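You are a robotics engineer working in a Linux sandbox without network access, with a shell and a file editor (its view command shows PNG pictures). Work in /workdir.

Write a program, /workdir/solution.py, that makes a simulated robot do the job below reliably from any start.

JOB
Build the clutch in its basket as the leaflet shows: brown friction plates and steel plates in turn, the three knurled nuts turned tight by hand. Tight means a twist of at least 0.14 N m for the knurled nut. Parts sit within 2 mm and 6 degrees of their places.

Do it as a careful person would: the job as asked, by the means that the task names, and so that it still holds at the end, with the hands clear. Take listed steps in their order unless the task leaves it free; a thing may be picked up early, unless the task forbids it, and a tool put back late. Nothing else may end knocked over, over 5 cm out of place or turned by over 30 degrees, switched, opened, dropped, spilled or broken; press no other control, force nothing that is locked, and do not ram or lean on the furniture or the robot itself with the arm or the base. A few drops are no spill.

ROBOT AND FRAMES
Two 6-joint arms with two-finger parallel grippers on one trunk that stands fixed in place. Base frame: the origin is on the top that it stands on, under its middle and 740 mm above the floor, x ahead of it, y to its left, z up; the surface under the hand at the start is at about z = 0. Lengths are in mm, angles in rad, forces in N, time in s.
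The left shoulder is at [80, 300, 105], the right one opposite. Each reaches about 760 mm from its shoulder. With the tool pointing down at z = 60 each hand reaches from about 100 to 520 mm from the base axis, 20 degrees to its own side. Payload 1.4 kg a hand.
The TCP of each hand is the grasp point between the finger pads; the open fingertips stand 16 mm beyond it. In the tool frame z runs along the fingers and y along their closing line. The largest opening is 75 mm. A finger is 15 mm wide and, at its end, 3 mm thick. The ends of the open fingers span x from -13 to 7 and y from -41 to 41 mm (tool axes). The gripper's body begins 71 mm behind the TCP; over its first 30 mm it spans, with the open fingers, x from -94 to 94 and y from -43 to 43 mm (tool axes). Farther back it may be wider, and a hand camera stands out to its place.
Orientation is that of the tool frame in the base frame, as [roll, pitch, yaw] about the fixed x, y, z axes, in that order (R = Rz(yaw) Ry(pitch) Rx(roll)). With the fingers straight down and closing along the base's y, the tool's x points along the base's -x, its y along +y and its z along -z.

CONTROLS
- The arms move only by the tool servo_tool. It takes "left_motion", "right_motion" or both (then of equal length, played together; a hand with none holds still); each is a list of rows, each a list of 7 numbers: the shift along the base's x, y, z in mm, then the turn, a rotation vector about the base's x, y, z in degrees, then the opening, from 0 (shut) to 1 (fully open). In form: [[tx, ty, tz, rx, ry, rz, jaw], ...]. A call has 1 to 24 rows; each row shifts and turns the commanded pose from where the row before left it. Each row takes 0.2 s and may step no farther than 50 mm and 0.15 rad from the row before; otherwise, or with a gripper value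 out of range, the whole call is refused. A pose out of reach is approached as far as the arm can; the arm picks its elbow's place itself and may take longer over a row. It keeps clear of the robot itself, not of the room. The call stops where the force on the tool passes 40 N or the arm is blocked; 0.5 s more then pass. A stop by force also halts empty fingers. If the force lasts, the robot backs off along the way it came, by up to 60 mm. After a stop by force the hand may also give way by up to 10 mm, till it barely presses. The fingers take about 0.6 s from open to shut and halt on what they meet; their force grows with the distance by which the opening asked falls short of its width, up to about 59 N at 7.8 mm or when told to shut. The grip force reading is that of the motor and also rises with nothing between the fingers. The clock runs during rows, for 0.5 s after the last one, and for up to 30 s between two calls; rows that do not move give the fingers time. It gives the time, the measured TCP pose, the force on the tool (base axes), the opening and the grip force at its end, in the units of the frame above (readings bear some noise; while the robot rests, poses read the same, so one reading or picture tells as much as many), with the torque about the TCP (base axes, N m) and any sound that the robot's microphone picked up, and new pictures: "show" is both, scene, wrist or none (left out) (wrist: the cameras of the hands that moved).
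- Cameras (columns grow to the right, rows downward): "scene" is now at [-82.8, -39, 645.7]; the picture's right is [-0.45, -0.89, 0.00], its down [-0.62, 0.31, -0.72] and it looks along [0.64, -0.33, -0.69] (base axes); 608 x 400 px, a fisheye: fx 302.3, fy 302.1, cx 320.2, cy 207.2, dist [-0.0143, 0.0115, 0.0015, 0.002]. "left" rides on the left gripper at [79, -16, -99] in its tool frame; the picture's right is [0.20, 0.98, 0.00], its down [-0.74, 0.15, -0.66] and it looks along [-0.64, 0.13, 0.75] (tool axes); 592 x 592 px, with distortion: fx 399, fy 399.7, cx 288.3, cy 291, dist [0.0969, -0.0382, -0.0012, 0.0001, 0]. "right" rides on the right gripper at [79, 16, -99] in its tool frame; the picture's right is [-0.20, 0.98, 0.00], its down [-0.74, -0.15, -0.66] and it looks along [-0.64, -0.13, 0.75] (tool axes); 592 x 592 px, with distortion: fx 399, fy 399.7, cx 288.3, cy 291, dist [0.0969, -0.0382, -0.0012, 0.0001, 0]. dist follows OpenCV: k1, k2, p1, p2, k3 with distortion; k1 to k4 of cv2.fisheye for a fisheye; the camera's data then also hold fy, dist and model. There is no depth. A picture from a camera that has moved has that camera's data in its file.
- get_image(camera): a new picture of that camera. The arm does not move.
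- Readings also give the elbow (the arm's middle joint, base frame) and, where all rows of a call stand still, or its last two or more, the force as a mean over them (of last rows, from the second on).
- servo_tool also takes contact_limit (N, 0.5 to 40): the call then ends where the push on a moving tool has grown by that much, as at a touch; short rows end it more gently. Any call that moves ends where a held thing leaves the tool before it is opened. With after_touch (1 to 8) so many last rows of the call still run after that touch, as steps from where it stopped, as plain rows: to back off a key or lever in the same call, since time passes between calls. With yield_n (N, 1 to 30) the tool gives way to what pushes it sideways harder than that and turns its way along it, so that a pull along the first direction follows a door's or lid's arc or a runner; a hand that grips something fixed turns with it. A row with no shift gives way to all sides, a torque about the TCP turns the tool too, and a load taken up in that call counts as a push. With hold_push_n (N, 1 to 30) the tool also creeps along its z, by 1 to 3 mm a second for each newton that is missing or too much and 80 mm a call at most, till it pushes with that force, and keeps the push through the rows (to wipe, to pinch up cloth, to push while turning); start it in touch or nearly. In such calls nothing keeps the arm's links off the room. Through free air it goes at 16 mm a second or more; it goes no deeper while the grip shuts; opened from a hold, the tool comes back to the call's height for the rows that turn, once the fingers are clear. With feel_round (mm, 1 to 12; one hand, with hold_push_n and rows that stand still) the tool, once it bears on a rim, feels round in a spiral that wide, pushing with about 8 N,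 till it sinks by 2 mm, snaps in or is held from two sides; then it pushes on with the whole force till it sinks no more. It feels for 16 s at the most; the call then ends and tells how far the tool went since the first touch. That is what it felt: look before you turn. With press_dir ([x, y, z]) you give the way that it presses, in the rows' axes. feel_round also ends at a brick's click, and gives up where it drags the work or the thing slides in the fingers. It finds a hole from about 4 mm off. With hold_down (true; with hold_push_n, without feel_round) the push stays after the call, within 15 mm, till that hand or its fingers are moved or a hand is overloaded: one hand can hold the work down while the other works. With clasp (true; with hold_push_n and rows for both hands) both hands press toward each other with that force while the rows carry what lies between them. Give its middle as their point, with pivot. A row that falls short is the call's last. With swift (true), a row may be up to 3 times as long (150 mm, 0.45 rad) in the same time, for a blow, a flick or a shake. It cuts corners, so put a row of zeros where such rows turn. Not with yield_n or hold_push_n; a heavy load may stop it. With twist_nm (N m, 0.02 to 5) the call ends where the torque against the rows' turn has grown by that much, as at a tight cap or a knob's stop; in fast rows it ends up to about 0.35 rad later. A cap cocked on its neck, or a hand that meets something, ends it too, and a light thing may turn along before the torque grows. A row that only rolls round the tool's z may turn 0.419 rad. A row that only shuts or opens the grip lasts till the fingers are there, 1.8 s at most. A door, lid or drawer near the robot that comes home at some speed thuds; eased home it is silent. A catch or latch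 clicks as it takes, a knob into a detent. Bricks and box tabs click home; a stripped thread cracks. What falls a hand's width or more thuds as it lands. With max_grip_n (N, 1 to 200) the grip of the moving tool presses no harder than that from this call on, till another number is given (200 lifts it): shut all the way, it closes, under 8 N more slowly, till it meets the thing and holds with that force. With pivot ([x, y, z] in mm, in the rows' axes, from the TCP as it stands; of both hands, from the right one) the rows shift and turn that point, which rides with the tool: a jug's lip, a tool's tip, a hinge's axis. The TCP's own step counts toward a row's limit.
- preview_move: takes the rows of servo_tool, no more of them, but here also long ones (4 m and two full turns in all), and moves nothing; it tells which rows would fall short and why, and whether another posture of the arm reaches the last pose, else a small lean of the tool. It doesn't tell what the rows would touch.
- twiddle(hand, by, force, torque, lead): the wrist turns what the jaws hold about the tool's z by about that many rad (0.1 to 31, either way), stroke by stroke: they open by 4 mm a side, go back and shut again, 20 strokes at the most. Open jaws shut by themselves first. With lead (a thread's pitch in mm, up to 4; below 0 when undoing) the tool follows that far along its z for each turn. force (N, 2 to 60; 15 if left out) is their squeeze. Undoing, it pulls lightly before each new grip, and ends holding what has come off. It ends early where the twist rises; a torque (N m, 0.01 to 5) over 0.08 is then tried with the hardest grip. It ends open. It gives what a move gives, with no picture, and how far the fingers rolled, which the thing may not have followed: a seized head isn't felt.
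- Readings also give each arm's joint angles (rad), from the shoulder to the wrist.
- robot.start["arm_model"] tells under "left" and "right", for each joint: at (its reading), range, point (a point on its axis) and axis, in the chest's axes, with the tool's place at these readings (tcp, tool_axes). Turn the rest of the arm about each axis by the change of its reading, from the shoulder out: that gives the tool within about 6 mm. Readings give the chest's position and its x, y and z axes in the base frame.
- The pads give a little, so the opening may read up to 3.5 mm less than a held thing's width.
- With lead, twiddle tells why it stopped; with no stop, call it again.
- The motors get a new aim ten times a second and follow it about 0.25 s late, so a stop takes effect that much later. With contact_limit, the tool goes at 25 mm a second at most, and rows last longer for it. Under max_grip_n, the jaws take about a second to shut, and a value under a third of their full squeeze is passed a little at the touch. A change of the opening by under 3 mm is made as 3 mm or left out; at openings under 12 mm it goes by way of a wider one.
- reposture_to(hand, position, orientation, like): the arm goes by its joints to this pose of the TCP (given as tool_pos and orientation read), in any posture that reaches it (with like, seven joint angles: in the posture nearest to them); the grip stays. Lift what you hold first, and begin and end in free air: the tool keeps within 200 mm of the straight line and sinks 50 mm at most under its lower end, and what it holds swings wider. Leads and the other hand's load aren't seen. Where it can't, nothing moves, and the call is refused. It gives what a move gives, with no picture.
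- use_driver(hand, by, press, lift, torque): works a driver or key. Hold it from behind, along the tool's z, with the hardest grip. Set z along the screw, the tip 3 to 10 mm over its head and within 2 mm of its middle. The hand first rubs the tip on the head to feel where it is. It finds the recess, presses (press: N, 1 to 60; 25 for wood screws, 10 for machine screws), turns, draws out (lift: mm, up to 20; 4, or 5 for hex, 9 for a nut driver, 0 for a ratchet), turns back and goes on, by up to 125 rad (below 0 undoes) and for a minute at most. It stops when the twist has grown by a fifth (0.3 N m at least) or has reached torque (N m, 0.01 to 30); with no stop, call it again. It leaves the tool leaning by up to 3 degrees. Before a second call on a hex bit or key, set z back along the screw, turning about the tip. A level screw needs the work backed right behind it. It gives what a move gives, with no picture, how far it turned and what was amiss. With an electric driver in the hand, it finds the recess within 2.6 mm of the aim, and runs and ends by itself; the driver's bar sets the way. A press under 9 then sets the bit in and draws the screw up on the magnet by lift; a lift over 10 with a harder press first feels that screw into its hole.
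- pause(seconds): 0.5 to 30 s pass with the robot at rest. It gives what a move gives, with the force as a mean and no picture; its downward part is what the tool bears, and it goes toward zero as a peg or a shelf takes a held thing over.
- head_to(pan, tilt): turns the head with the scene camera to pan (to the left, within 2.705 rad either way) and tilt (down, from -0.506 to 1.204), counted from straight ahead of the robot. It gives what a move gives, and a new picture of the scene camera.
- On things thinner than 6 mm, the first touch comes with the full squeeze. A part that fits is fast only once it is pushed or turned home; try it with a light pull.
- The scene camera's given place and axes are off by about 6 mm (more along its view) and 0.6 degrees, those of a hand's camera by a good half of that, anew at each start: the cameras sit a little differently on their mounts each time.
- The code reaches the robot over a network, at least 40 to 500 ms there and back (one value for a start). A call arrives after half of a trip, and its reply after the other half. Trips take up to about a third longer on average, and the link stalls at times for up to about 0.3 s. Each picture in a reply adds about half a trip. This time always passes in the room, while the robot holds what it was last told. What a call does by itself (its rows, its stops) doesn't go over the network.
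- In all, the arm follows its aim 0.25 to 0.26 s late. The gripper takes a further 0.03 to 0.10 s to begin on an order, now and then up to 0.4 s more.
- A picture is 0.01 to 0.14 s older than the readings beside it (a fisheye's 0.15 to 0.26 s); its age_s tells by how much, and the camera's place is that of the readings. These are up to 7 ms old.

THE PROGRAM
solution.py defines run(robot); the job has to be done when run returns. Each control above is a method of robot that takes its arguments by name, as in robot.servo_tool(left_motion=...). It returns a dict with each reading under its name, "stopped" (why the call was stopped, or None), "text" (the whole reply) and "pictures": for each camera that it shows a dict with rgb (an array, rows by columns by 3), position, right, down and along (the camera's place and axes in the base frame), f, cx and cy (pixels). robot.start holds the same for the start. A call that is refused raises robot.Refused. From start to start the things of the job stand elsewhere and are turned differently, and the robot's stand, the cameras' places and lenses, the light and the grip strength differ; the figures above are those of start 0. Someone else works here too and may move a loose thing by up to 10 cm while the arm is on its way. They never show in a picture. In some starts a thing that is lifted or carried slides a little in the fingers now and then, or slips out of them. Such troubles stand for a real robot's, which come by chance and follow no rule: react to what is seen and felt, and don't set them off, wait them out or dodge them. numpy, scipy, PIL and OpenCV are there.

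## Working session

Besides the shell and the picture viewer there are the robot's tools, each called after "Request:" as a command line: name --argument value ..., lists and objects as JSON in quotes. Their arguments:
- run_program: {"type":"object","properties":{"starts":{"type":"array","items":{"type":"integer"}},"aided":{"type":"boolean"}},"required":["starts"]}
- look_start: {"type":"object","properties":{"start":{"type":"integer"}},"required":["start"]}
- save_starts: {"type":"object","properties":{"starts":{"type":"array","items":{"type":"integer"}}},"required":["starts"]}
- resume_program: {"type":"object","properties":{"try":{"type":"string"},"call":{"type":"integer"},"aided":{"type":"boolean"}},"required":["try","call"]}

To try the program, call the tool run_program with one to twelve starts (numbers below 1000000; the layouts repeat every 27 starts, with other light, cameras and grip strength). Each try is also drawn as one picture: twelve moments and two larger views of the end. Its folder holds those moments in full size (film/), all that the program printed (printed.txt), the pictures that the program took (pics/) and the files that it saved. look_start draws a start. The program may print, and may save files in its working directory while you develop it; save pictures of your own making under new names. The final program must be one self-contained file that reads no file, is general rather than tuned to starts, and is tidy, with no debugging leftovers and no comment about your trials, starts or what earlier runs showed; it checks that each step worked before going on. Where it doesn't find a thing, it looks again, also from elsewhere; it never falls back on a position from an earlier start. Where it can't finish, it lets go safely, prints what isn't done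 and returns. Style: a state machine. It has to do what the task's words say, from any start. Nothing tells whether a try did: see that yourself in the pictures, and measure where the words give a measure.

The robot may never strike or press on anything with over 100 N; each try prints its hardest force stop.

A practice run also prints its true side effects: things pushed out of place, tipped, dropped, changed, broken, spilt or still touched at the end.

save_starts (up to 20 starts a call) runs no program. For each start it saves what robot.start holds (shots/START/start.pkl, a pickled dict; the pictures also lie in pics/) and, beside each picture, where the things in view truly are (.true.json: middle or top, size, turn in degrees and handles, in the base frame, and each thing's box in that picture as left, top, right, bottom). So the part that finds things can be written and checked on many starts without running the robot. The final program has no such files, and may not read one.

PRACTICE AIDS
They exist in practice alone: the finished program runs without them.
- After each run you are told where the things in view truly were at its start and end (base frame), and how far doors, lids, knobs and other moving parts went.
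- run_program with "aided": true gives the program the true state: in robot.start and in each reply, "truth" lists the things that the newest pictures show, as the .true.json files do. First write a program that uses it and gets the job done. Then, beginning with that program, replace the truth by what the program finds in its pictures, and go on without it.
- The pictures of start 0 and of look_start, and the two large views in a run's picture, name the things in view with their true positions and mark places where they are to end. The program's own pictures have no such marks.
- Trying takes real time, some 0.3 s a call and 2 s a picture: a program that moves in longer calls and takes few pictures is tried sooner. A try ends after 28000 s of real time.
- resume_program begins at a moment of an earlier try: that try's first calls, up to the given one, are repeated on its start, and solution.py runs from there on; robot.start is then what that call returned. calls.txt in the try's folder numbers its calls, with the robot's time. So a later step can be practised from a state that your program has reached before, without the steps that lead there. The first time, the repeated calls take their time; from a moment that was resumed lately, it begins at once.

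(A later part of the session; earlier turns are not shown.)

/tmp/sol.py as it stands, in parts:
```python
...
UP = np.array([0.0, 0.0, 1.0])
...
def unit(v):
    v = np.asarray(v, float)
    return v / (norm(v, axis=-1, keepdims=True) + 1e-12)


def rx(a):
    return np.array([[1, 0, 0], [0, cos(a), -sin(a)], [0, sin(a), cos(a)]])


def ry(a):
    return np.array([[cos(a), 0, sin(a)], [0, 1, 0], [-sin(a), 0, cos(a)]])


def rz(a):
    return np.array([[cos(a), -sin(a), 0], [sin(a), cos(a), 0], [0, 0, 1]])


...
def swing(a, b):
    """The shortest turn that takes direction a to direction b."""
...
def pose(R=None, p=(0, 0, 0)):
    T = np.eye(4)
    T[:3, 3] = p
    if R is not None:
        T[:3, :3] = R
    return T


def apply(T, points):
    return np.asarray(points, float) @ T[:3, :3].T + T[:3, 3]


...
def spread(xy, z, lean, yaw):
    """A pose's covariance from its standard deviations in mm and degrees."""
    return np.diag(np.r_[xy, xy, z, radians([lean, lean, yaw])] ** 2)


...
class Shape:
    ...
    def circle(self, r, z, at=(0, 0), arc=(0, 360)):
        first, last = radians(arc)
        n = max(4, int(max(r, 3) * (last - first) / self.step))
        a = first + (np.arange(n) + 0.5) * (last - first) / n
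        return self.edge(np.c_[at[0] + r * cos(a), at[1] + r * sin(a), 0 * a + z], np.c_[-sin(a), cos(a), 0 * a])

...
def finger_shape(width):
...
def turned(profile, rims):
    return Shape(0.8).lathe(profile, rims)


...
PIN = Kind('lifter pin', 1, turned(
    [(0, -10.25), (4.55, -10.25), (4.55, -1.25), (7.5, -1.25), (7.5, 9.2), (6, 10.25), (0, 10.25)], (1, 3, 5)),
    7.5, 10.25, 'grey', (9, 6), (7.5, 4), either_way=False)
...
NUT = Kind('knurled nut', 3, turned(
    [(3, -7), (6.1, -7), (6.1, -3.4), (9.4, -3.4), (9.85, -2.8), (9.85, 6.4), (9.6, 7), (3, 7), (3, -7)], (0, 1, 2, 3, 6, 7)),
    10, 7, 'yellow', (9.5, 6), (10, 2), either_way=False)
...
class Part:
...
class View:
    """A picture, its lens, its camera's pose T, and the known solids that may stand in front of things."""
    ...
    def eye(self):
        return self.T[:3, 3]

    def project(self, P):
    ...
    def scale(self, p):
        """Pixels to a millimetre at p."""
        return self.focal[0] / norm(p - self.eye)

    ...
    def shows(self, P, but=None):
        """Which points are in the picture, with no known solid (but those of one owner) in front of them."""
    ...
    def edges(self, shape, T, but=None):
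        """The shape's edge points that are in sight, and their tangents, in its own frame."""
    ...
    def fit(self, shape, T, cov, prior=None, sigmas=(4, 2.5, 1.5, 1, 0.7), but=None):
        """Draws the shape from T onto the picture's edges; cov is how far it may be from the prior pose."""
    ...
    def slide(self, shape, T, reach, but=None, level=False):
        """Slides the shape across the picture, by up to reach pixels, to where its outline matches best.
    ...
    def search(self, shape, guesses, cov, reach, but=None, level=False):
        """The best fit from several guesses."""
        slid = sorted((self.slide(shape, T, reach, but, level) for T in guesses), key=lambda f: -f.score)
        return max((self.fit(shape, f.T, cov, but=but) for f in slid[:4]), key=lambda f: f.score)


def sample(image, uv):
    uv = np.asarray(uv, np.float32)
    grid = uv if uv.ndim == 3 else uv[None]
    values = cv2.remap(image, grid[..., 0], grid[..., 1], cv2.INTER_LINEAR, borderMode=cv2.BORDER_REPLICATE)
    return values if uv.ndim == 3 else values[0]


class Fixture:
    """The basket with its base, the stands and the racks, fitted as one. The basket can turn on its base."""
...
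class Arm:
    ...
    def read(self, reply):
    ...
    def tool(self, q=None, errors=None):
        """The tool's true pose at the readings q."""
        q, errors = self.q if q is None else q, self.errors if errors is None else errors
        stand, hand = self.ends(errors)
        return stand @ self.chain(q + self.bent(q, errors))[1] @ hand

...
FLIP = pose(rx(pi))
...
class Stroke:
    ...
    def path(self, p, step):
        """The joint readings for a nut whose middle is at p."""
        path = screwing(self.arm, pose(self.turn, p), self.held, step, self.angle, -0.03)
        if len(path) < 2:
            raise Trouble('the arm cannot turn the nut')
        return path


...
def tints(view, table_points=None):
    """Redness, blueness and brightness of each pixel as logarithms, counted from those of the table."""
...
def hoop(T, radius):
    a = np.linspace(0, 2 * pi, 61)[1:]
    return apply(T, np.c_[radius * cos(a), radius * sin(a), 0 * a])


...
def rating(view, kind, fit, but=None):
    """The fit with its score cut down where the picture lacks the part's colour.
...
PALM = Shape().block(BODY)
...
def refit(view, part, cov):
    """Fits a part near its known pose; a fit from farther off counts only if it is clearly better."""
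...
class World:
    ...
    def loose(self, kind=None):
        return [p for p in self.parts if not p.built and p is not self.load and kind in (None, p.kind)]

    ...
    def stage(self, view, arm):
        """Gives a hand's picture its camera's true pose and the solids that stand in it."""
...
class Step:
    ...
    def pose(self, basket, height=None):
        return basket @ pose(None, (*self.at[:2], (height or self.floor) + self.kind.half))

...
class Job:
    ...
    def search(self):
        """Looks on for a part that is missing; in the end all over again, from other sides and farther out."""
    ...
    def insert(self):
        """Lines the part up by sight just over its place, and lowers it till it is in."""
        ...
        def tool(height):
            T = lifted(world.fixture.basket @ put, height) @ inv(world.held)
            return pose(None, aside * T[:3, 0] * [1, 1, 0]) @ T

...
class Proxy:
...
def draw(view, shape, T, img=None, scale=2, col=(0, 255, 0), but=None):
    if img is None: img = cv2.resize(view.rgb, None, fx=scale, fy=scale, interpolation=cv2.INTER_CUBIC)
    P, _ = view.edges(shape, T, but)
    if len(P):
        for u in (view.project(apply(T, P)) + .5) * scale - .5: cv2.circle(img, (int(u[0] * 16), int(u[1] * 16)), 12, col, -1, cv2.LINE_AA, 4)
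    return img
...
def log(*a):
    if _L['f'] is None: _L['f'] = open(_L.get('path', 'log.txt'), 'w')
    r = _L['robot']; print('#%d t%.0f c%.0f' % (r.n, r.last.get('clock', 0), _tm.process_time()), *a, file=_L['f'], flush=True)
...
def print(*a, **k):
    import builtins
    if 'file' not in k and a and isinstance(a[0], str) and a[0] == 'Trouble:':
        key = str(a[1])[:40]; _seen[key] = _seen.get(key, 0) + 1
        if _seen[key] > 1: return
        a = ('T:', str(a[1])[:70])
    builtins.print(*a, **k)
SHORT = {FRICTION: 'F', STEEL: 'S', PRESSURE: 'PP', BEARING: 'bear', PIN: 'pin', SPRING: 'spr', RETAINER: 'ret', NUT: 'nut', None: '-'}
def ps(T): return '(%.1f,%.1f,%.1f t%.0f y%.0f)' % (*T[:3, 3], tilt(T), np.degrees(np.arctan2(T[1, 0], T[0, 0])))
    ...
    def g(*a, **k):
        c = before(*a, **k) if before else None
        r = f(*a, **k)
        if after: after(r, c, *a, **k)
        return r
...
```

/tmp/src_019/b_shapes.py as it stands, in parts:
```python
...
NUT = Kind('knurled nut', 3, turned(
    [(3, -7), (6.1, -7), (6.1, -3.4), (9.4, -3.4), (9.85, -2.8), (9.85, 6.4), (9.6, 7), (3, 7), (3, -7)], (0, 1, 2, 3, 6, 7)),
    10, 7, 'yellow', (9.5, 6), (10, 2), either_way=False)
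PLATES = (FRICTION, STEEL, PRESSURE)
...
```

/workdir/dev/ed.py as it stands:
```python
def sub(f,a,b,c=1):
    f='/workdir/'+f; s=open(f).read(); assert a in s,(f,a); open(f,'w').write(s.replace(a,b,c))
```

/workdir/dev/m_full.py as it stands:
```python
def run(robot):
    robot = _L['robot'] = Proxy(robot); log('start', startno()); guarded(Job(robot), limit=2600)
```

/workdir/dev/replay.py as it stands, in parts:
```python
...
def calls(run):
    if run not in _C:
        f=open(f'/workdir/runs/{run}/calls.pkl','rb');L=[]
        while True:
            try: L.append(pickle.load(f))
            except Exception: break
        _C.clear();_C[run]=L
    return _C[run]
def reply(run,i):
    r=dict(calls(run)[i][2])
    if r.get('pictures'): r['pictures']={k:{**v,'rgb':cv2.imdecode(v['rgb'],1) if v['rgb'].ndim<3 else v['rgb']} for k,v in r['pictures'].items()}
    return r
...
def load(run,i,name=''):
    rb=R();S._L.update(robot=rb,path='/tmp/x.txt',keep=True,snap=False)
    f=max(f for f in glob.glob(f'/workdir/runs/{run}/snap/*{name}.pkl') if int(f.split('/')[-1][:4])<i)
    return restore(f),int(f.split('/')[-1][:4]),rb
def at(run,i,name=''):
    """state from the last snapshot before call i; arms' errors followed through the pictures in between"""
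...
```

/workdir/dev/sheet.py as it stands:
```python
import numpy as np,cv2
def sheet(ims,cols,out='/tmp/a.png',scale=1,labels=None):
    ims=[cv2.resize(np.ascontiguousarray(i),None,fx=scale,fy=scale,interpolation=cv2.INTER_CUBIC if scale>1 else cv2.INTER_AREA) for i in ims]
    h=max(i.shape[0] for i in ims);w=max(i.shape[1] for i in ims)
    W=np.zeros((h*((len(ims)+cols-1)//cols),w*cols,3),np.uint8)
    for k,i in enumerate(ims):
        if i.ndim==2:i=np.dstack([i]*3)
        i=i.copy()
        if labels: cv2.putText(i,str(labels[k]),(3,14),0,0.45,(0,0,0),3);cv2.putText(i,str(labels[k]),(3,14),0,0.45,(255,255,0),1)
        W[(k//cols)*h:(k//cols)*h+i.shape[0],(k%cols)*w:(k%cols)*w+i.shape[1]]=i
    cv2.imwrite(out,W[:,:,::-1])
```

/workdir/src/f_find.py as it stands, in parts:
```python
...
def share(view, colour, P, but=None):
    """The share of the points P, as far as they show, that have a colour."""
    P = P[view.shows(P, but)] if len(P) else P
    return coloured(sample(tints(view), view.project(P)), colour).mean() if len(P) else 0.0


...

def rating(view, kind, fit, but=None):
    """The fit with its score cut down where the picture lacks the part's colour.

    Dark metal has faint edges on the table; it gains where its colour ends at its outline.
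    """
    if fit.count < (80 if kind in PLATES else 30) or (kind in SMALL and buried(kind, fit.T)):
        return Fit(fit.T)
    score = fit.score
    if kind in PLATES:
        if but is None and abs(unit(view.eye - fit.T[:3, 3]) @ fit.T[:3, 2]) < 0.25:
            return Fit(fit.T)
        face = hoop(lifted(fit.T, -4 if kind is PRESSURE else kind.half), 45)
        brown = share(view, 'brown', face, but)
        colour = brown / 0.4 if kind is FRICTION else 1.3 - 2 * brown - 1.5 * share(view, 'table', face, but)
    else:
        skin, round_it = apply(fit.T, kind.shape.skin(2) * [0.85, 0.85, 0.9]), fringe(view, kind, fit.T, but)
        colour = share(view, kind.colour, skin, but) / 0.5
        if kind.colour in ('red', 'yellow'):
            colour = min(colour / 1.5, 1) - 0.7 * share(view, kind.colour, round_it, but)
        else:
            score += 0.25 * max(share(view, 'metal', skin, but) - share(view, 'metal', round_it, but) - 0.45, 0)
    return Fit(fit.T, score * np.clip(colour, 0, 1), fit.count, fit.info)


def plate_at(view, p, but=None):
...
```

```bash
cd /workdir && cat > /tmp/n1.py <<'E'
import sys; sys.path.insert(0,'/workdir/dev')
from replay import *
run='024_start174';ims=[]
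def crop(view,T,img,sc,r=19):
    c=(view.project(T[:3,3])*sc).astype(int);h=int(r*view.scale(T[:3,3])*sc)
    return cv2.resize(np.pad(img,((h,h),(h,h),(0,0)))[c[1]:c[1]+2*h,c[0]:c[0]+2*h][::-1,::-1],(380,380))
for call,name in ((520,''),(531,''),(607,''),(614,'insert')):
    job,view,arm=at(run,call,name);w=job.world
    p=w.load or job.part or min(w.loose(NUT),key=lambda p:norm(p.p-view.eye))
    if call==531: p=min(w.loose(NUT),key=lambda p:norm(p.p-view.eye))
    view.solids=[s for s in view.solids if s[0] is not p and not (isinstance(s[0],Part) and s[0].kind is NUT and not s[0].built)]
    T0=p.T
    if call==531: T0=pose(T0[:3,:3],(52,-392,10))
    res=[]
    for T in (T0,T0@FLIP):
        fits=[rating(view,NUT,view.search(NUT.shape,[pose(rz(a)@T[:3,:3],T[:3,3])],spread(3,3,6,10),10,but=p),p) for a in (-.3,0,.3)]
        f=max(fits,key=lambda f:f.score);res.append(f);print(call,'%.3f'%f.score,f.count,ps(f.T),f.T[:3,2]@unit(view.eye-f.T[:3,3]))
    sc=6;big=cv2.resize(view.rgb,None,fx=sc,fy=sc,interpolation=cv2.INTER_CUBIC)
    ims.append(crop(view,res[0].T,big,sc))
    for f in res: ims.append(crop(view,res[0].T,draw(view,NUT.shape,f.T,big.copy(),sc,(0,0,255),but=p),sc))
cv2.imwrite('/tmp/a.png',np.vstack([np.hstack(ims[i:i+3]) for i in range(0,len(ims),3)])[...,::-1])
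E
python /tmp/n1.py
```

```text
520 0.515 211 (73.0,-264.8,10.3 t88 y-80) -0.4040356891966003
520 0.451 163 (74.0,-266.0,12.7 t87 y115) 0.4939814300266993
531 0.470 210 (49.4,-390.7,9.6 t85 y-38) -0.4554093484084151
531 0.483 160 (51.8,-392.4,9.3 t91 y-68) 0.5250172656640063
607 0.648 120 (-49.2,-448.6,4.4 t2 y-129) 0.8688707616982663
607 0.547 201 (-49.3,-448.4,8.7 t179 y-129) -0.8842570338165946
614 0.461 89 (-13.5,-24.2,122.0 t2 y101) 0.8002270871869706
614 0.457 174 (-12.3,-22.1,122.6 t177 y67) -0.824252728438945
```

View /tmp/a.png

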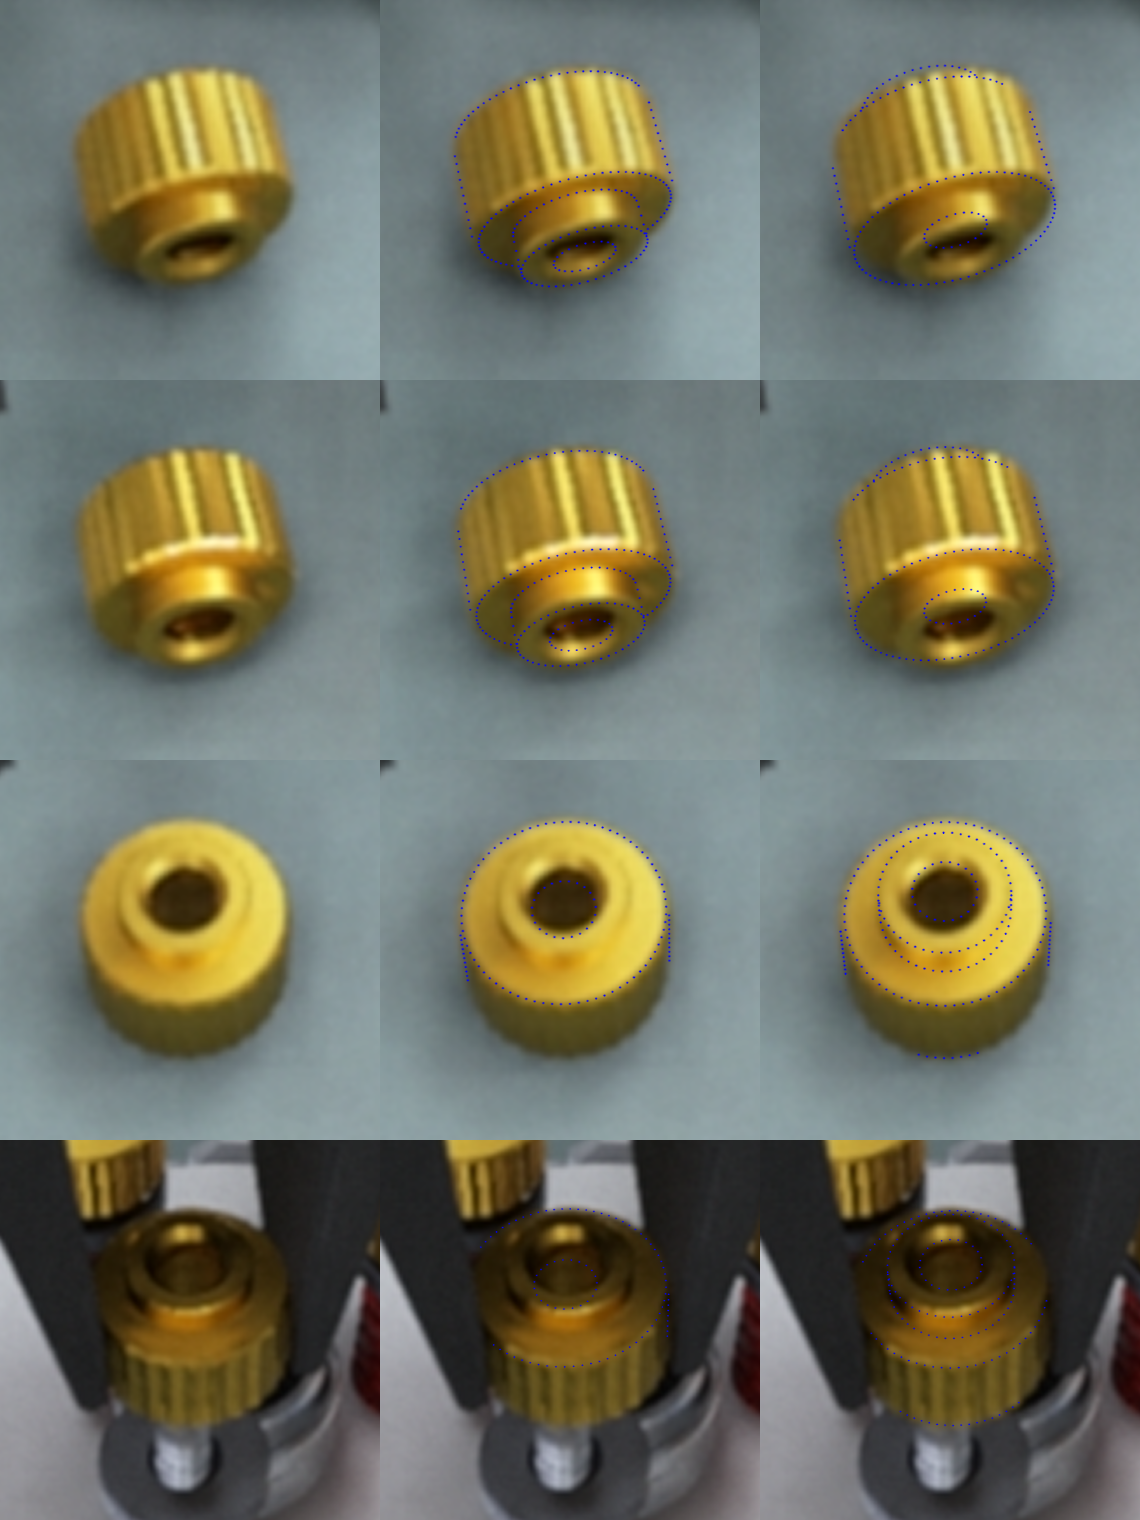

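```bash
cd /workdir && python - <<'E'
import sys; sys.path.insert(0,'/workdir/dev')
from replay import *
for i in (520,531,607,612):
    t=calls('024_start174')[i][2]['truth']
    print([x for x in t if 'nut' in x['name']])
E
```

```text
[{'name': 'knurled nut', 'centre': [277.0, -77.0, 100.0], 'size': [20.0, 20.0, 14.0], 'yaw': -78.0, 'tilt': 0, 'foot_top_z': [93.0, 107.0]}, {'name': 'knurled nut', 'centre': [363.0, -365.0, 10.0], 'size': [20.0, 20.0, 14.0], 'yaw': 15.0, 'tilt': 90, 'foot_top_z': [-2.0, 22.0]}, {'name': 'knurled nut', 'centre': [316.0, -101.0, 100.0], 'size': [20.0, 20.0, 14.0], 'yaw': -86.0, 'tilt': 0, 'foot_top_z': [93.0, 107.0]}]
[{'name': 'knurled nut', 'centre': [277.0, -77.0, 100.0], 'size': [20.0, 20.0, 14.0], 'yaw': -78.0, 'tilt': 0, 'foot_top_z': [93.0, 107.0]}, {'name': 'knurled nut', 'centre': [339.0, -491.0, 10.0], 'size': [20.0, 20.0, 14.0], 'yaw': 56.0, 'tilt': 90, 'foot_top_z': [-2.0, 22.0]}, {'name': 'knurled nut', 'centre': [316.0, -101.0, 100.0], 'size': [20.0, 20.0, 14.0], 'yaw': -86.0, 'tilt': 0, 'foot_top_z': [93.0, 107.0]}]
[{'name': 'knurled nut', 'centre': [277.0, -77.0, 100.0], 'size': [20.0, 20.0, 14.0], 'yaw': -78.0, 'tilt': 0, 'foot_top_z': [93.0, 107.0]}, {'name': 'knurled nut', 'centre': [241.0, -549.0, 7.0], 'size': [20.0, 20.0, 14.0], 'yaw': -50.0, 'tilt': 180, 'foot_top_z': [0.0, 14.0]}, {'name': 'knurled nut', 'centre': [316.0, -101.0, 100.0], 'size': [20.0, 20.0, 14.0], 'yaw': -86.0, 'tilt': 0, 'foot_top_z': [93.0, 107.0]}]
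[{'name': 'knurled nut', 'centre': [277.0, -77.0, 100.0], 'size': [20.0, 20.0, 14.0], 'yaw': -78.0, 'tilt': 0, 'foot_top_z': [93.0, 107.0]}, {'name': 'knurled nut', 'centre': [240.0, -548.0, 47.0], 'size': [20.0, 20.0, 14.0], 'yaw': -50.0, 'tilt': 180, 'foot_top_z': [40.0, 54.0]}, {'name': 'knurled nut', 'centre': [316.0, -101.0, 100.0], 'size': [20.0, 20.0, 14.0], 'yaw': -86.0, 'tilt': 0, 'foot_top_z': [93.0, 107.0]}]
```

```bash
cd /workdir && cat > dev/mkset.py <<'E'
"""mkset.py OUT RUN...: views of nuts and pins before and after their grasps"""
import sys,re,os; sys.path.insert(0,'/workdir/dev')
from replay import *
out=[]
for run in sys.argv[2:]:
    lines=open(f'/workdir/runs/{run}/log.txt').read().split('\n');up={'nut':0,'pin':0}
    for k,l in enumerate(lines):
        m=re.match(r'#(\d+) .*== (grasp|rake) (nut|pin)\(([-\d.]+),([-\d.]+),([-\d.]+) t(\d+)',l)
        if not m: continue
        call,name,p,t=int(m[1]),m[3],np.array([float(m[i]) for i in(4,5,6)]),int(m[7])
        tr=re.search(r'TRUE\(([-\d.]+),([-\d.]+),([-\d.]+) t(\d+) y(-?\d+)',l)
        tr=[float(x) for x in tr.groups()] if tr and norm(np.array([float(tr[i]) for i in(1,2,3)])-p)<25 else None
        if t<10 and (not tr or tr[3]<10):
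            up[name]+=1
            if up[name]>1: continue
        ev=[(call,p,False)]
        if m[2]=='grasp':
            for l2 in lines[k+1:k+8]:
                m2=re.match(r'#(\d+) .*weigh True.* part \(([-\d.]+),([-\d.]+),([-\d.]+) t',l2)
                if m2: ev.append((int(m2[1]),np.array([float(m2[i]) for i in(2,3,4)]),True));break
        for c,q,held in ev:
            try: job,view,arm=at(run,c)
            except Exception as e: print(run,c,'fail',repr(e)[:60]);continue
            if view is None: continue
            w=job.world;kind=NUT if name=='nut' else PIN
            w.parts=[x for x in w.parts if not(x.kind is kind and norm((x.p-p)[:2])<30)];w.stage(view,arm)
            pic=list(calls(run)[c][2]['pictures'].values())[0] if calls(run)[c][2].get('pictures') else None
            if pic is None: continue
            out.append(dict(run=run,call=c,name=name,p=q,t=t,held=held,truth=tr,pic=pic,T=view.T,tool=arm.tool(),width=arm.width,basket=w.fixture.basket,
                parts=[(SHORT[x.kind],x.T) for x in w.parts]))
    print(run,len(out),flush=True)
pickle.dump(out,open(sys.argv[1],'wb'))
E
cd runs; A=$(ls -d 019* 020* | tr '\n' ' '); B="$(ls -d 023* 018* | tr '\n' ' ') 024_start174 024_start181 024_start176 024_start235"; cd ..; (python dev/mkset.py /tmp/setA.pkl $A > /tmp/o1.txt 2>&1 &) ; timeout 570 python dev/mkset.py /tmp/setB.pkl $B > /tmp/o2.txt 2>&1; tail -3 /tmp/o1.txt /tmp/o2.txt; grep -c fail /tmp/o1.txt /tmp/o2.txt
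```

```text
/tmp/o1.txt:0
/tmp/o2.txt:0tail: option used in invalid context -- 3
```

```bash
cd /workdir && sleep 20; tail -n2 /tmp/o1.txt; tail -n2 /tmp/o2.txt; ls -la /tmp/set?.pkl; cat > dev/dset.py <<'E'
import sys; sys.path.insert(0,'/workdir/dev')
from replay import *
KN={v:k for k,v in SHORT.items()}
def items(name):
    return [d for f in('A','B') for d in pickle.load(open(f'/tmp/set{f}.pkl','rb')) if d['name']==name]
def mk(d):
    v=View({**d['pic'],'rgb':cv2.imdecode(d['pic']['rgb'],1)});v.T=d['T'];fx=Fixture();fx.basket=d['basket']
    v.solids=[('arm',finger_shape(d['width']),d['tool']),('arm',PALM,d['tool'])]+[(fx,s,T) for s,T in fx.members]+[(Part(KN[k],T),KN[k].shape,T) for k,T in d['parts']]
    tints(v);return v
def crop(view,p,size=150,r=17,shape=None,T=None):
    sc=size/(2*r*view.scale(p));c=view.project(p)
    M=np.array([[-sc,0,size/2+sc*c[0]],[0,-sc,size/2+sc*c[1]]]);img=cv2.warpAffine(view.rgb,M,(size,size),flags=cv2.INTER_CUBIC)
    if shape is not None:
        P,_=view.edges(shape,T)
        for u in (view.project(apply(T,P))@M[:,:2].T+M[:,2] if len(P) else []): cv2.circle(img,(int(u[0]*16),int(u[1]*16)),8,(0,0,255),-1,cv2.LINE_AA,4)
    return img
def montage(ims,labels,cols,path='/tmp/a.png'):
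    out=[]
    for im,l in zip(ims,labels):
        im=im.copy()
        for j,s in enumerate(str(l).split('\n')):
            for col,th in(((0,0,0),3),((255,255,255),1)): cv2.putText(im,s,(2,11+12*j),0,.38,col,th,cv2.LINE_AA)
        out.append(im)
    out+=[0*out[0]]*(-len(out)%cols)
    cv2.imwrite(path,np.vstack([np.hstack(out[i:i+cols]) for i in range(0,len(out),cols)])[...,::-1])
E
python - <<'E'
import sys; sys.path.insert(0,'/workdir/dev')
from dset import *
D=items('nut');print(len(D),len(items('pin')),sum(d['t']>10 for d in D),sum(d['t']>10 for d in items('pin')))
L=[(i,d) for i,d in enumerate(D) if d['t']>10 or (d['truth'] and d['truth'][3]>10)]
montage([crop(mk(d),d['p'],130) for i,d in L],['%d t%d'%(i,d['t']) for i,d in L],12)
E
```

```text
020_start129 125
020_start130 129
024_start176 155
024_start235 159
-rw-r--r-- 1 agent agent 58490598 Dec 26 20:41 /tmp/setA.pkl
-rw-r--r-- 1 agent agent 72358401 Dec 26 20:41 /tmp/setB.pkl
136 152 52 79
```

View /tmp/a.png

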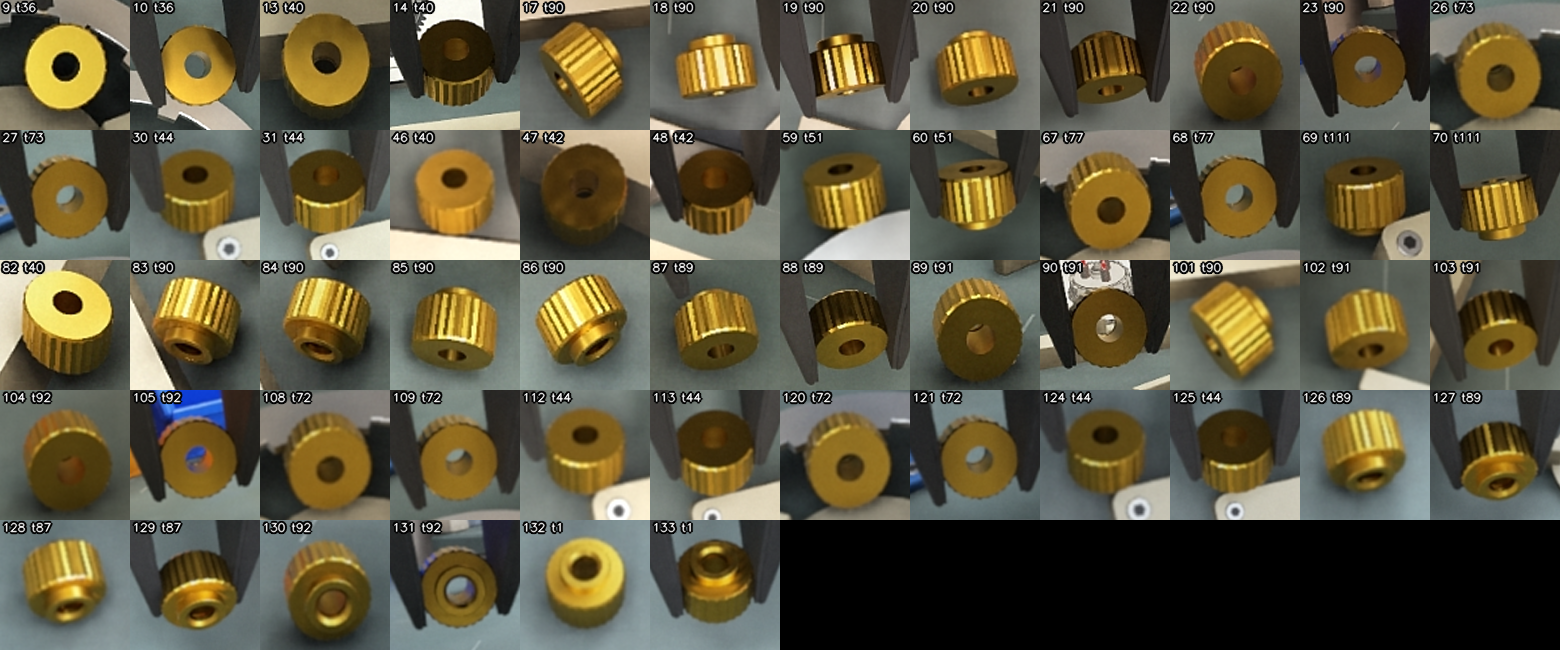

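```bash
cd /workdir && cat > /tmp/n2.py <<'E'
import sys; sys.path.insert(0,'/workdir/dev')
from dset import *
D=items('nut');res=[]
for i,d in enumerate(D):
    v=mk(d);ray=unit(v.eye-d['p']);R0=swing(UP,ray)
    turns=[R0]+[R0@rz(radians(a))@ry(radians(t)) for t,st in((22,60),(42,36),(62,24),(80,20)) for a in range(0,360,st)]
    out=[]
    for fl in (np.eye(3),rx(pi)):
        slid=sorted((v.slide(NUT.shape,pose(R@fl,d['p']),8) for R in turns),key=lambda f:-f.score)[:8]
        fits=[rating(v,NUT,v.fit(NUT.shape,f.T,spread(2,2,12,12),sigmas=(3,2,1.5,1,.7))) for f in slid]
        out.append(max(fits,key=lambda f:f.score))
    res.append([(f.T,f.score,f.count) for f in out])
pickle.dump(res,open('/tmp/nutfits.pkl','wb'))
E
time python /tmp/n2.py; cat > /tmp/n3.py <<'E'
import sys; sys.path.insert(0,'/workdir/dev')
from dset import *
D=items('nut');res=pickle.load(open('/tmp/nutfits.pkl','rb'));COL={83,84,86,*range(126,134)}
def ripple(view,T):
    face=T@pose(None,7*UP)
    b=np.array([sample(tints(view),view.project(hoop(face,r)))[:,2] for r in (4.6,5.5,6.4,7.3,8.2)])
    return np.abs(np.diff(b,axis=0)).mean(),np.abs(np.diff(b,2,axis=0)).mean(),np.median(np.ptp(b,axis=0)),np.percentile(np.abs(np.diff(b,axis=0)),50)
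rows=[]
for i,(d,r) in enumerate(zip(D,res)):
    v=mk(d);T=r[0][0];c=T[:3,2]@unit(v.eye-T[:3,3])
    rows.append((i,i in COL,c,v.scale(d['p']),r[0][1],r[1][1],*ripple(v,T)))
for r in sorted(rows,key=lambda r:-r[8])[:50]: print('%3d %d cos %.2f sc %.1f A %.2f B %.2f  rip %.3f %.3f %.3f %.3f'%r)
print('B>A-.02 for flat:',[(r[0],round(r[4],2),round(r[5],2)) for r in rows if not r[1] and r[5]>r[4]-.02])
E
python /tmp/n3.py
```

```text
 21 0 cos 0.93 sc 2.9 A 0.50 B 0.42  rip 0.211 0.317 0.540 0.162
 60 0 cos 0.77 sc 2.9 A 0.48 B 0.48  rip 0.164 0.203 0.499 0.139
133 1 cos 0.81 sc 2.9 A 0.56 B 0.50  rip 0.172 0.163 0.455 0.126
 85 0 cos 0.94 sc 2.3 A 0.53 B 0.48  rip 0.134 0.157 0.440 0.096
130 1 cos 0.86 sc 2.5 A 0.66 B 0.54  rip 0.143 0.171 0.343 0.103
 20 0 cos 0.93 sc 2.2 A 0.55 B 0.48  rip 0.108 0.124 0.336 0.092
 70 0 cos 0.06 sc 2.9 A 0.53 B 0.41  rip 0.096 0.090 0.305 0.068
 86 1 cos 0.85 sc 2.2 A 0.55 B 0.59  rip 0.139 0.155 0.304 0.074
129 1 cos 0.68 sc 3.0 A 0.59 B 0.50  rip 0.129 0.129 0.294 0.067
131 1 cos 0.99 sc 2.8 A 0.62 B 0.60  rip 0.103 0.148 0.284 0.060
 83 1 cos 0.91 sc 2.2 A 0.52 B 0.52  rip 0.155 0.190 0.278 0.070
128 1 cos 0.58 sc 2.3 A 0.49 B 0.47  rip 0.119 0.096 0.270 0.093
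 59 0 cos 0.71 sc 2.1 A 0.50 B 0.45  rip 0.099 0.088 0.259 0.071
127 1 cos 0.61 sc 3.0 A 0.56 B 0.45  rip 0.102 0.090 0.201 0.049
 84 1 cos 0.79 sc 2.2 A 0.50 B 0.52  rip 0.109 0.144 0.195 0.060
 33 0 cos 0.56 sc 2.9 A 0.60 B 0.38  rip 0.045 0.043 0.178 0.023
126 1 cos 0.99 sc 2.3 A 0.45 B 0.51  rip 0.123 0.114 0.173 0.056
 79 0 cos 0.79 sc 2.8 A 0.50 B 0.38  rip 0.047 0.045 0.169 0.043
 39 0 cos 0.83 sc 3.0 A 0.62 B 0.39  rip 0.042 0.027 0.160 0.040
132 1 cos 0.87 sc 2.2 A 0.66 B 0.54  rip 0.071 0.074 0.157 0.038
 25 0 cos 0.83 sc 3.0 A 0.63 B 0.41  rip 0.042 0.033 0.154 0.031
 62 0 cos 0.81 sc 2.8 A 0.61 B 0.38  rip 0.052 0.041 0.152 0.032
111 0 cos 0.84 sc 2.9 A 0.58 B 0.37  rip 0.037 0.022 0.151 0.032
 73 0 cos 0.29 sc 3.0 A 0.67 B 0.54  rip 0.047 0.039 0.151 0.039
 56 0 cos 0.80 sc 3.0 A 0.59 B 0.42  rip 0.038 0.017 0.150 0.039
 37 0 cos 0.79 sc 3.0 A 0.62 B 0.40  rip 0.036 0.022 0.145 0.033
135 0 cos 0.26 sc 2.8 A 0.49 B 0.37  rip 0.040 0.034 0.143 0.029
 18 0 cos 0.14 sc 2.2 A 0.68 B 0.47  rip 0.034 0.019 0.143 0.033
 81 0 cos 0.48 sc 2.9 A 0.65 B 0.42  rip 0.038 0.040 0.136 0.017
 35 0 cos 0.75 sc 2.8 A 0.61 B 0.37  rip 0.036 0.022 0.135 0.032
 92 0 cos 0.81 sc 2.9 A 0.57 B 0.41  rip 0.038 0.031 0.134 0.030
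 71 0 cos 0.50 sc 2.2 A 0.64 B 0.42  rip 0.044 0.032 0.128 0.021
 77 0 cos 0.23 sc 2.9 A 0.62 B 0.39  rip 0.040 0.032 0.127 0.028
 96 0 cos 0.84 sc 2.8 A 0.59 B 0.38  rip 0.034 0.024 0.127 0.028
 29 0 cos 0.76 sc 2.9 A 0.61 B 0.38  rip 0.030 0.015 0.121 0.026
117 0 cos 0.41 sc 2.9 A 0.63 B 0.41  rip 0.034 0.033 0.120 0.024
 19 0 cos 0.13 sc 2.9 A 0.54 B 0.43  rip 0.037 0.030 0.118 0.024
 45 0 cos 0.84 sc 2.9 A 0.59 B 0.36  rip 0.032 0.019 0.115 0.032
101 0 cos 0.24 sc 2.2 A 0.61 B 0.56  rip 0.036 0.019 0.115 0.027
 10 0 cos 1.00 sc 2.9 A 0.64 B 0.47  rip 0.069 0.039 0.114 0.026
 17 0 cos 0.25 sc 2.2 A 0.64 B 0.58  rip 0.037 0.022 0.114 0.027
 16 0 cos 0.79 sc 2.9 A 0.58 B 0.41  rip 0.038 0.019 0.113 0.030
 64 0 cos 0.79 sc 2.9 A 0.59 B 0.41  rip 0.035 0.028 0.111 0.031
 58 0 cos 0.78 sc 2.9 A 0.61 B 0.39  rip 0.027 0.017 0.109 0.023
 12 0 cos 0.84 sc 3.0 A 0.61 B 0.39  rip 0.034 0.027 0.106 0.030
 52 0 cos 0.77 sc 2.8 A 0.59 B 0.40  rip 0.030 0.020 0.101 0.029
 75 0 cos 0.30 sc 2.9 A 0.42 B 0.31  rip 0.032 0.029 0.100 0.019
  2 0 cos 0.77 sc 3.0 A 0.53 B 0.39  rip 0.029 0.020 0.100 0.026
  4 0 cos 0.79 sc 2.8 A 0.56 B 0.41  rip 0.028 0.020 0.098 0.027
119 0 cos 0.77 sc 2.8 A 0.56 B 0.37  rip 0.033 0.024 0.097 0.030
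B>A-.02 for flat: [(60, np.float64(0.48), np.float64(0.48))]
real	0m54.930s
user	0m54.960s
sys	0m0.148s
```

```bash
cd /workdir && cat > /tmp/n4.py <<'E'
import sys; sys.path.insert(0,'/workdir/dev')
from dset import *
D=items('nut');res=pickle.load(open('/tmp/nutfits.pkl','rb'))
col=[83,84,86,*range(126,134)];side=[17,18,19,70,101,87,88,102,103,69]
def build(p):
    prof=[(p['rh'],-7),(p['rc'],-7),(p['rc'],p['zs']),(p['rs'],p['zs']),(9.85,p['zk']),(9.85,6.4),(9.6,7),(3,7),(3,-7+p['rh']-3),(p['rh'],-7)]
    return turned(prof,p['rims'])
V={i:mk(D[i]) for i in col+side}
def start(i):
    v,d=V[i],D[i];R0=swing(UP,unit(v.eye-d['p']))
    want={83:60,84:60,86:60,126:62,127:55,128:62,129:55,130:25,131:0,132:28,133:35}.get(i)
    if want is None: return res[i][0][0]
    slid=sorted((v.slide(NUT.shape,pose(R0@rz(radians(a))@ry(radians(want))@rx(pi),d['p']),8) for a in range(0,360,15)),key=lambda f:-f.score)[:3]
    return max((v.fit(NUT.shape,f.T,spread(2,2,5,5),sigmas=(3,2,1.5,1,.7)) for f in slid),key=lambda f:f.score).T
T0={i:start(i) for i in V}
def ev(p):
    s=build(p);F={i:V[i].fit(s,T0[i],spread(2,3,5,5),sigmas=(2,1.5,1,.7)) for i in V}
    return np.mean([F[i].score for i in col]),np.mean([F[i].score for i in side]),F,s
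p=dict(rh=3.01,rc=6.1,zs=-3.4,rs=9.4,zk=-2.8,rims=(0,1,2,3,6,7))
print(ev(p)[:2])
for rnd in range(2):
  for k,vals in (('rc',(5.3,5.5,5.7,5.9,6.1,6.3)),('zs',(-2.6,-3,-3.4,-3.8)),('rh',(3.01,3.4,3.8,4.1,4.4)),('rs',(9.1,9.4,9.7))):
    sc=[]
    for x in vals:
        q={**p,k:x};q['zk']=q['zs']+.6;sc.append(ev(q)[:2])
    print(k,[(x,round(a,3),round(b,3)) for x,(a,b) in zip(vals,sc)],flush=True);p[k]=vals[int(np.argmax([a+b for a,b in sc]))];p['zk']=p['zs']+.6
for rims in ((0,1,2,3,6,7),(1,2,3,6,7,8),(1,3,6,7,8),(0,1,3,6,7),(0,1,2,3,5,6,7),(0,1,2,4,6,7),(0,1,2,3,6,7,8)):
    print(rims,np.round(ev({**p,'rims':rims})[:2],3))
a,b,F,s=ev(p);print(p)
montage([crop(V[i],F[i].T[:3,3],250,14,s,F[i].T) for i in V],['%d %.2f'%(i,F[i].score) for i in V],6)
E
time python /tmp/n4.py
```

```text
(np.float64(0.5196822209439441), np.float64(0.617619592760577))
rc [(5.3, np.float64(0.519), np.float64(0.629)), (5.5, np.float64(0.526), np.float64(0.63)), (5.7, np.float64(0.526), np.float64(0.628)), (5.9, np.float64(0.526), np.float64(0.622)), (6.1, np.float64(0.52), np.float64(0.618)), (6.3, np.float64(0.502), np.float64(0.611))]
zs [(-2.6, np.float64(0.497), np.float64(0.554)), (-3, np.float64(0.508), np.float64(0.596)), (-3.4, np.float64(0.526), np.float64(0.63)), (-3.8, np.float64(0.53), np.float64(0.643))]
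rh [(3.01, np.float64(0.53), np.float64(0.643)), (3.4, np.float64(0.532), np.float64(0.643)), (3.8, np.float64(0.528), np.float64(0.643)), (4.1, np.float64(0.542), np.float64(0.643)), (4.4, np.float64(0.536), np.float64(0.643))]
rs [(9.1, np.float64(0.553), np.float64(0.637)), (9.4, np.float64(0.542), np.float64(0.643)), (9.7, np.float64(0.538), np.float64(0.642))]
rc [(5.3, np.float64(0.53), np.float64(0.635)), (5.5, np.float64(0.553), np.float64(0.637)), (5.7, np.float64(0.555), np.float64(0.637)), (5.9, np.float64(0.546), np.float64(0.634)), (6.1, np.float64(0.534), np.float64(0.632)), (6.3, np.float64(0.511), np.float64(0.626))]
zs [(-2.6, np.float64(0.493), np.float64(0.562)), (-3, np.float64(0.512), np.float64(0.585)), (-3.4, np.float64(0.54), np.float64(0.616)), (-3.8, np.float64(0.555), np.float64(0.637))]
rh [(3.01, np.float64(0.525), np.float64(0.637)), (3.4, np.float64(0.521), np.float64(0.637)), (3.8, np.float64(0.541), np.float64(0.637)), (4.1, np.float64(0.555), np.float64(0.637)), (4.4, np.float64(0.547), np.float64(0.637))]
rs [(9.1, np.float64(0.555), np.float64(0.637)), (9.4, np.float64(0.555), np.float64(0.643)), (9.7, np.float64(0.549), np.float64(0.64))]
(0, 1, 2, 3, 6, 7) [0.56 0.64]
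(1, 2, 3, 6, 7, 8) [0.56 0.64]
(1, 3, 6, 7, 8) [0.59 0.64]
(0, 1, 3, 6, 7) [0.57 0.64]
(0, 1, 2, 3, 5, 6, 7) [0.57 0.59]
(0, 1, 2, 4, 6, 7) [0.55 0.63]
(0, 1, 2, 3, 6, 7, 8) [0.55 0.64]
{'rh': 4.1, 'rc': 5.7, 'zs': -3.8, 'rs': 9.4, 'zk': -3.1999999999999997, 'rims': (0, 1, 2, 3, 6, 7)}
real	0m7.622s
user	0m7.593s
sys	0m0.200s
```

View /tmp/a.png

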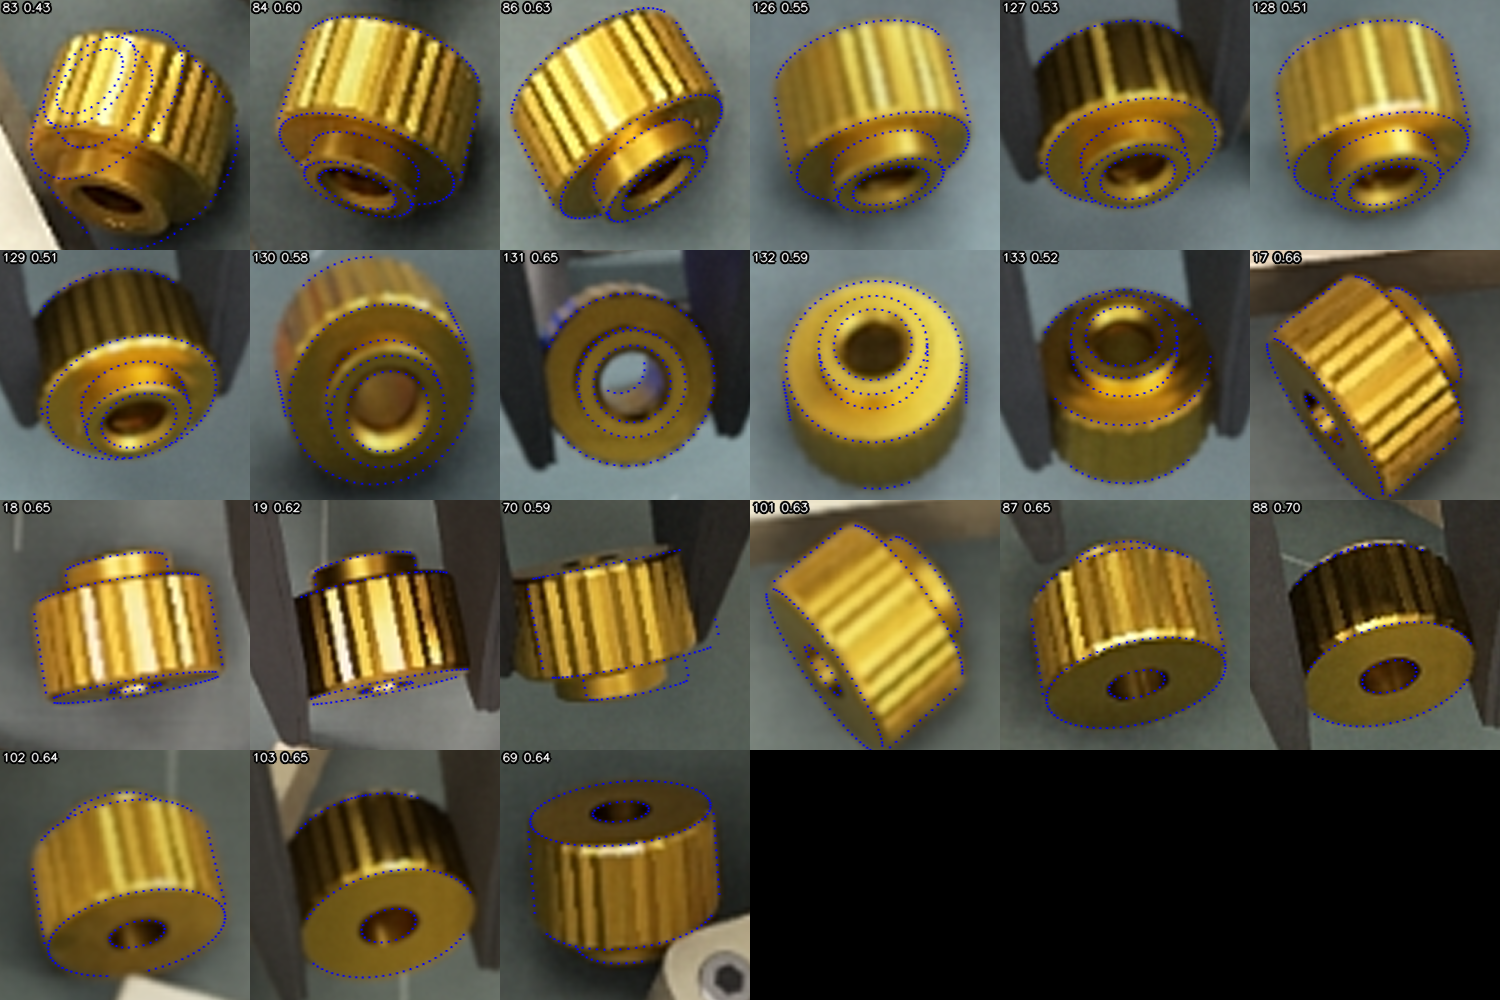

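```bash
cd /workdir && python - <<'E'
import sys; sys.path.insert(0,'dev')
from ed import sub
sub('src/b_shapes.py',"""    [(3, -7), (6.1, -7), (6.1, -3.4), (9.4, -3.4), (9.85, -2.8), (9.85, 6.4), (9.6, 7), (3, 7), (3, -7)], (0, 1, 2, 3, 6, 7)),
    10, 7, 'yellow', (9.5, 6), (10, 2), either_way=False)""","""    [(4.1, -7), (5.6, -7), (5.6, -3.9), (9.4, -3.9), (9.85, -3.3), (9.85, 6.4), (9.6, 7), (3, 7), (3, -5.9), (4.1, -7)],
    (1, 3, 6, 7, 8)), 10, 7, 'yellow', (9.5, 6), (10, 2), either_way=False)""")
sub('src/f_find.py','''def rating(view, kind, fit, but=None):''','''def ripple(view, T):
    """How uneven the nut's flat top shows. Its other end, with the collar, has much the same outline, but shows rings."""
    if T[:3, 2] @ unit(view.eye - T[:3, 3]) < 0.35 or view.scale(T[:3, 3]) < 1.7:
        return 0.0
    face = T @ pose(None, NUT.half * UP)
    rings = [sample(tints(view), view.project(hoop(face, r)))[:, 2] for r in np.linspace(4.6, 8.2, 5)]
    return np.abs(np.diff(rings, 2, axis=0)).mean()


def rating(view, kind, fit, but=None):''')
sub('src/f_find.py','''            score += 0.25 * max(share(view, 'metal', skin, but) - share(view, 'metal', round_it, but) - 0.45, 0)
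''','''            score += 0.25 * max(share(view, 'metal', skin, but) - share(view, 'metal', round_it, but) - 0.45, 0)
        if kind is NUT:
            score *= np.clip(1.5 - 10 * ripple(view, fit.T), 0.7, 1)
''')
E
./build.sh dev/m_full.py; cat > /tmp/n5.py <<'E'
import sys; sys.path.insert(0,'/workdir/dev')
from dset import *
D=items('nut');COL={83,84,86,*range(126,134)};out=[];ims=[];lab=[]
for i,d in enumerate(D):
    v=mk(d);ray=unit(v.eye-d['p']);R0=swing(UP,ray)
    turns=[R0]+[R0@rz(radians(a))@ry(radians(t)) for t,st in((22,60),(42,36),(62,24),(80,20)) for a in range(0,360,st)]
    fits=[]
    for fl in (np.eye(3),rx(pi)):
        slid=sorted((v.slide(NUT.shape,pose(R@fl,d['p']),5) for R in turns),key=lambda f:-f.score)[:25 if d['t']>10 else 5]
        fits+=[rating(v,NUT,v.fit(NUT.shape,f.T,spread(2,2,12,12),sigmas=(3,2,1.5,1,.7))) for f in slid]
    f=max(fits,key=lambda f:f.score);c=f.T[:3,2]@ray
    cov=spread(2,2,4,4) if d['held'] or d['t']>10 else spread(3,.1,.5,8)
    a=refit(v,Part(NUT,f.T),cov);b=refit(v,Part(NUT,f.T@FLIP),cov)
    ok=[g.T[:3,2]@f.T[:3,2]>.9 for g in(a,b)];out.append(f.T)
    if not all(ok) or (c<-.2)!=(i in COL) or f.score<.5 or i in COL: print(i,d['held'],'cos %.2f'%c,'%.2f'%f.score,'rip %.3f'%ripple(v,f.T),ok,'%.2f %.2f'%(a.score,b.score))
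pickle.dump(out,open('/tmp/nuttrue.pkl','wb'))
E
time python /tmp/n5.py
```

```text
70 True cos 0.09 0.42 rip 0.000 [np.True_, np.True_] 0.43 0.42
75 True cos 0.30 0.46 rip 0.000 [np.True_, np.True_] 0.46 0.46
83 False cos -0.40 0.61 rip 0.000 [np.True_, np.True_] 0.61 0.61
84 False cos -0.39 0.62 rip 0.000 [np.True_, np.True_] 0.62 0.62
86 False cos -0.36 0.67 rip 0.000 [np.True_, np.True_] 0.67 0.67
101 False cos 0.23 0.62 rip 0.000 [np.True_, np.False_] 0.62 0.53
126 False cos -0.43 0.62 rip 0.000 [np.True_, np.True_] 0.62 0.62
127 True cos -0.60 0.57 rip 0.000 [np.True_, np.True_] 0.57 0.57
128 False cos -0.46 0.59 rip 0.000 [np.True_, np.True_] 0.60 0.59
129 True cos -0.63 0.61 rip 0.000 [np.True_, np.True_] 0.60 0.60
130 False cos -0.88 0.58 rip 0.000 [np.True_, np.True_] 0.57 0.57
131 True cos -0.99 0.62 rip 0.000 [np.True_, np.True_] 0.63 0.63
132 False cos -0.90 0.63 rip 0.000 [np.True_, np.True_] 0.63 0.63
133 True cos -0.81 0.52 rip 0.000 [np.True_, np.True_] 0.52 0.53
real	1m20.880s
user	1m20.801s
sys	0m0.252s
```

```bash
cd /workdir && python - <<'E'
import sys; sys.path.insert(0,'/workdir/dev')
from dset import *
D=items('pin')
L=[(i,d) for i,d in enumerate(D) if d['t']>10 or (d['truth'] and d['truth'][3]>10)]
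print([ (i,d['run'],d['t'],d['truth'][3]) for i,d in L if d['truth'] and abs(d['t']-d['truth'][3])>25])
montage([np.uint8(255*(crop(mk(d),d['p'],130)/255)**.7) for i,d in L],['%d t%d'%(i,d['t']) for i,d in L],12)
E
```

```text
[(63, '018_start19', 0, 90.0), (64, '018_start19', 0, 90.0)]
```

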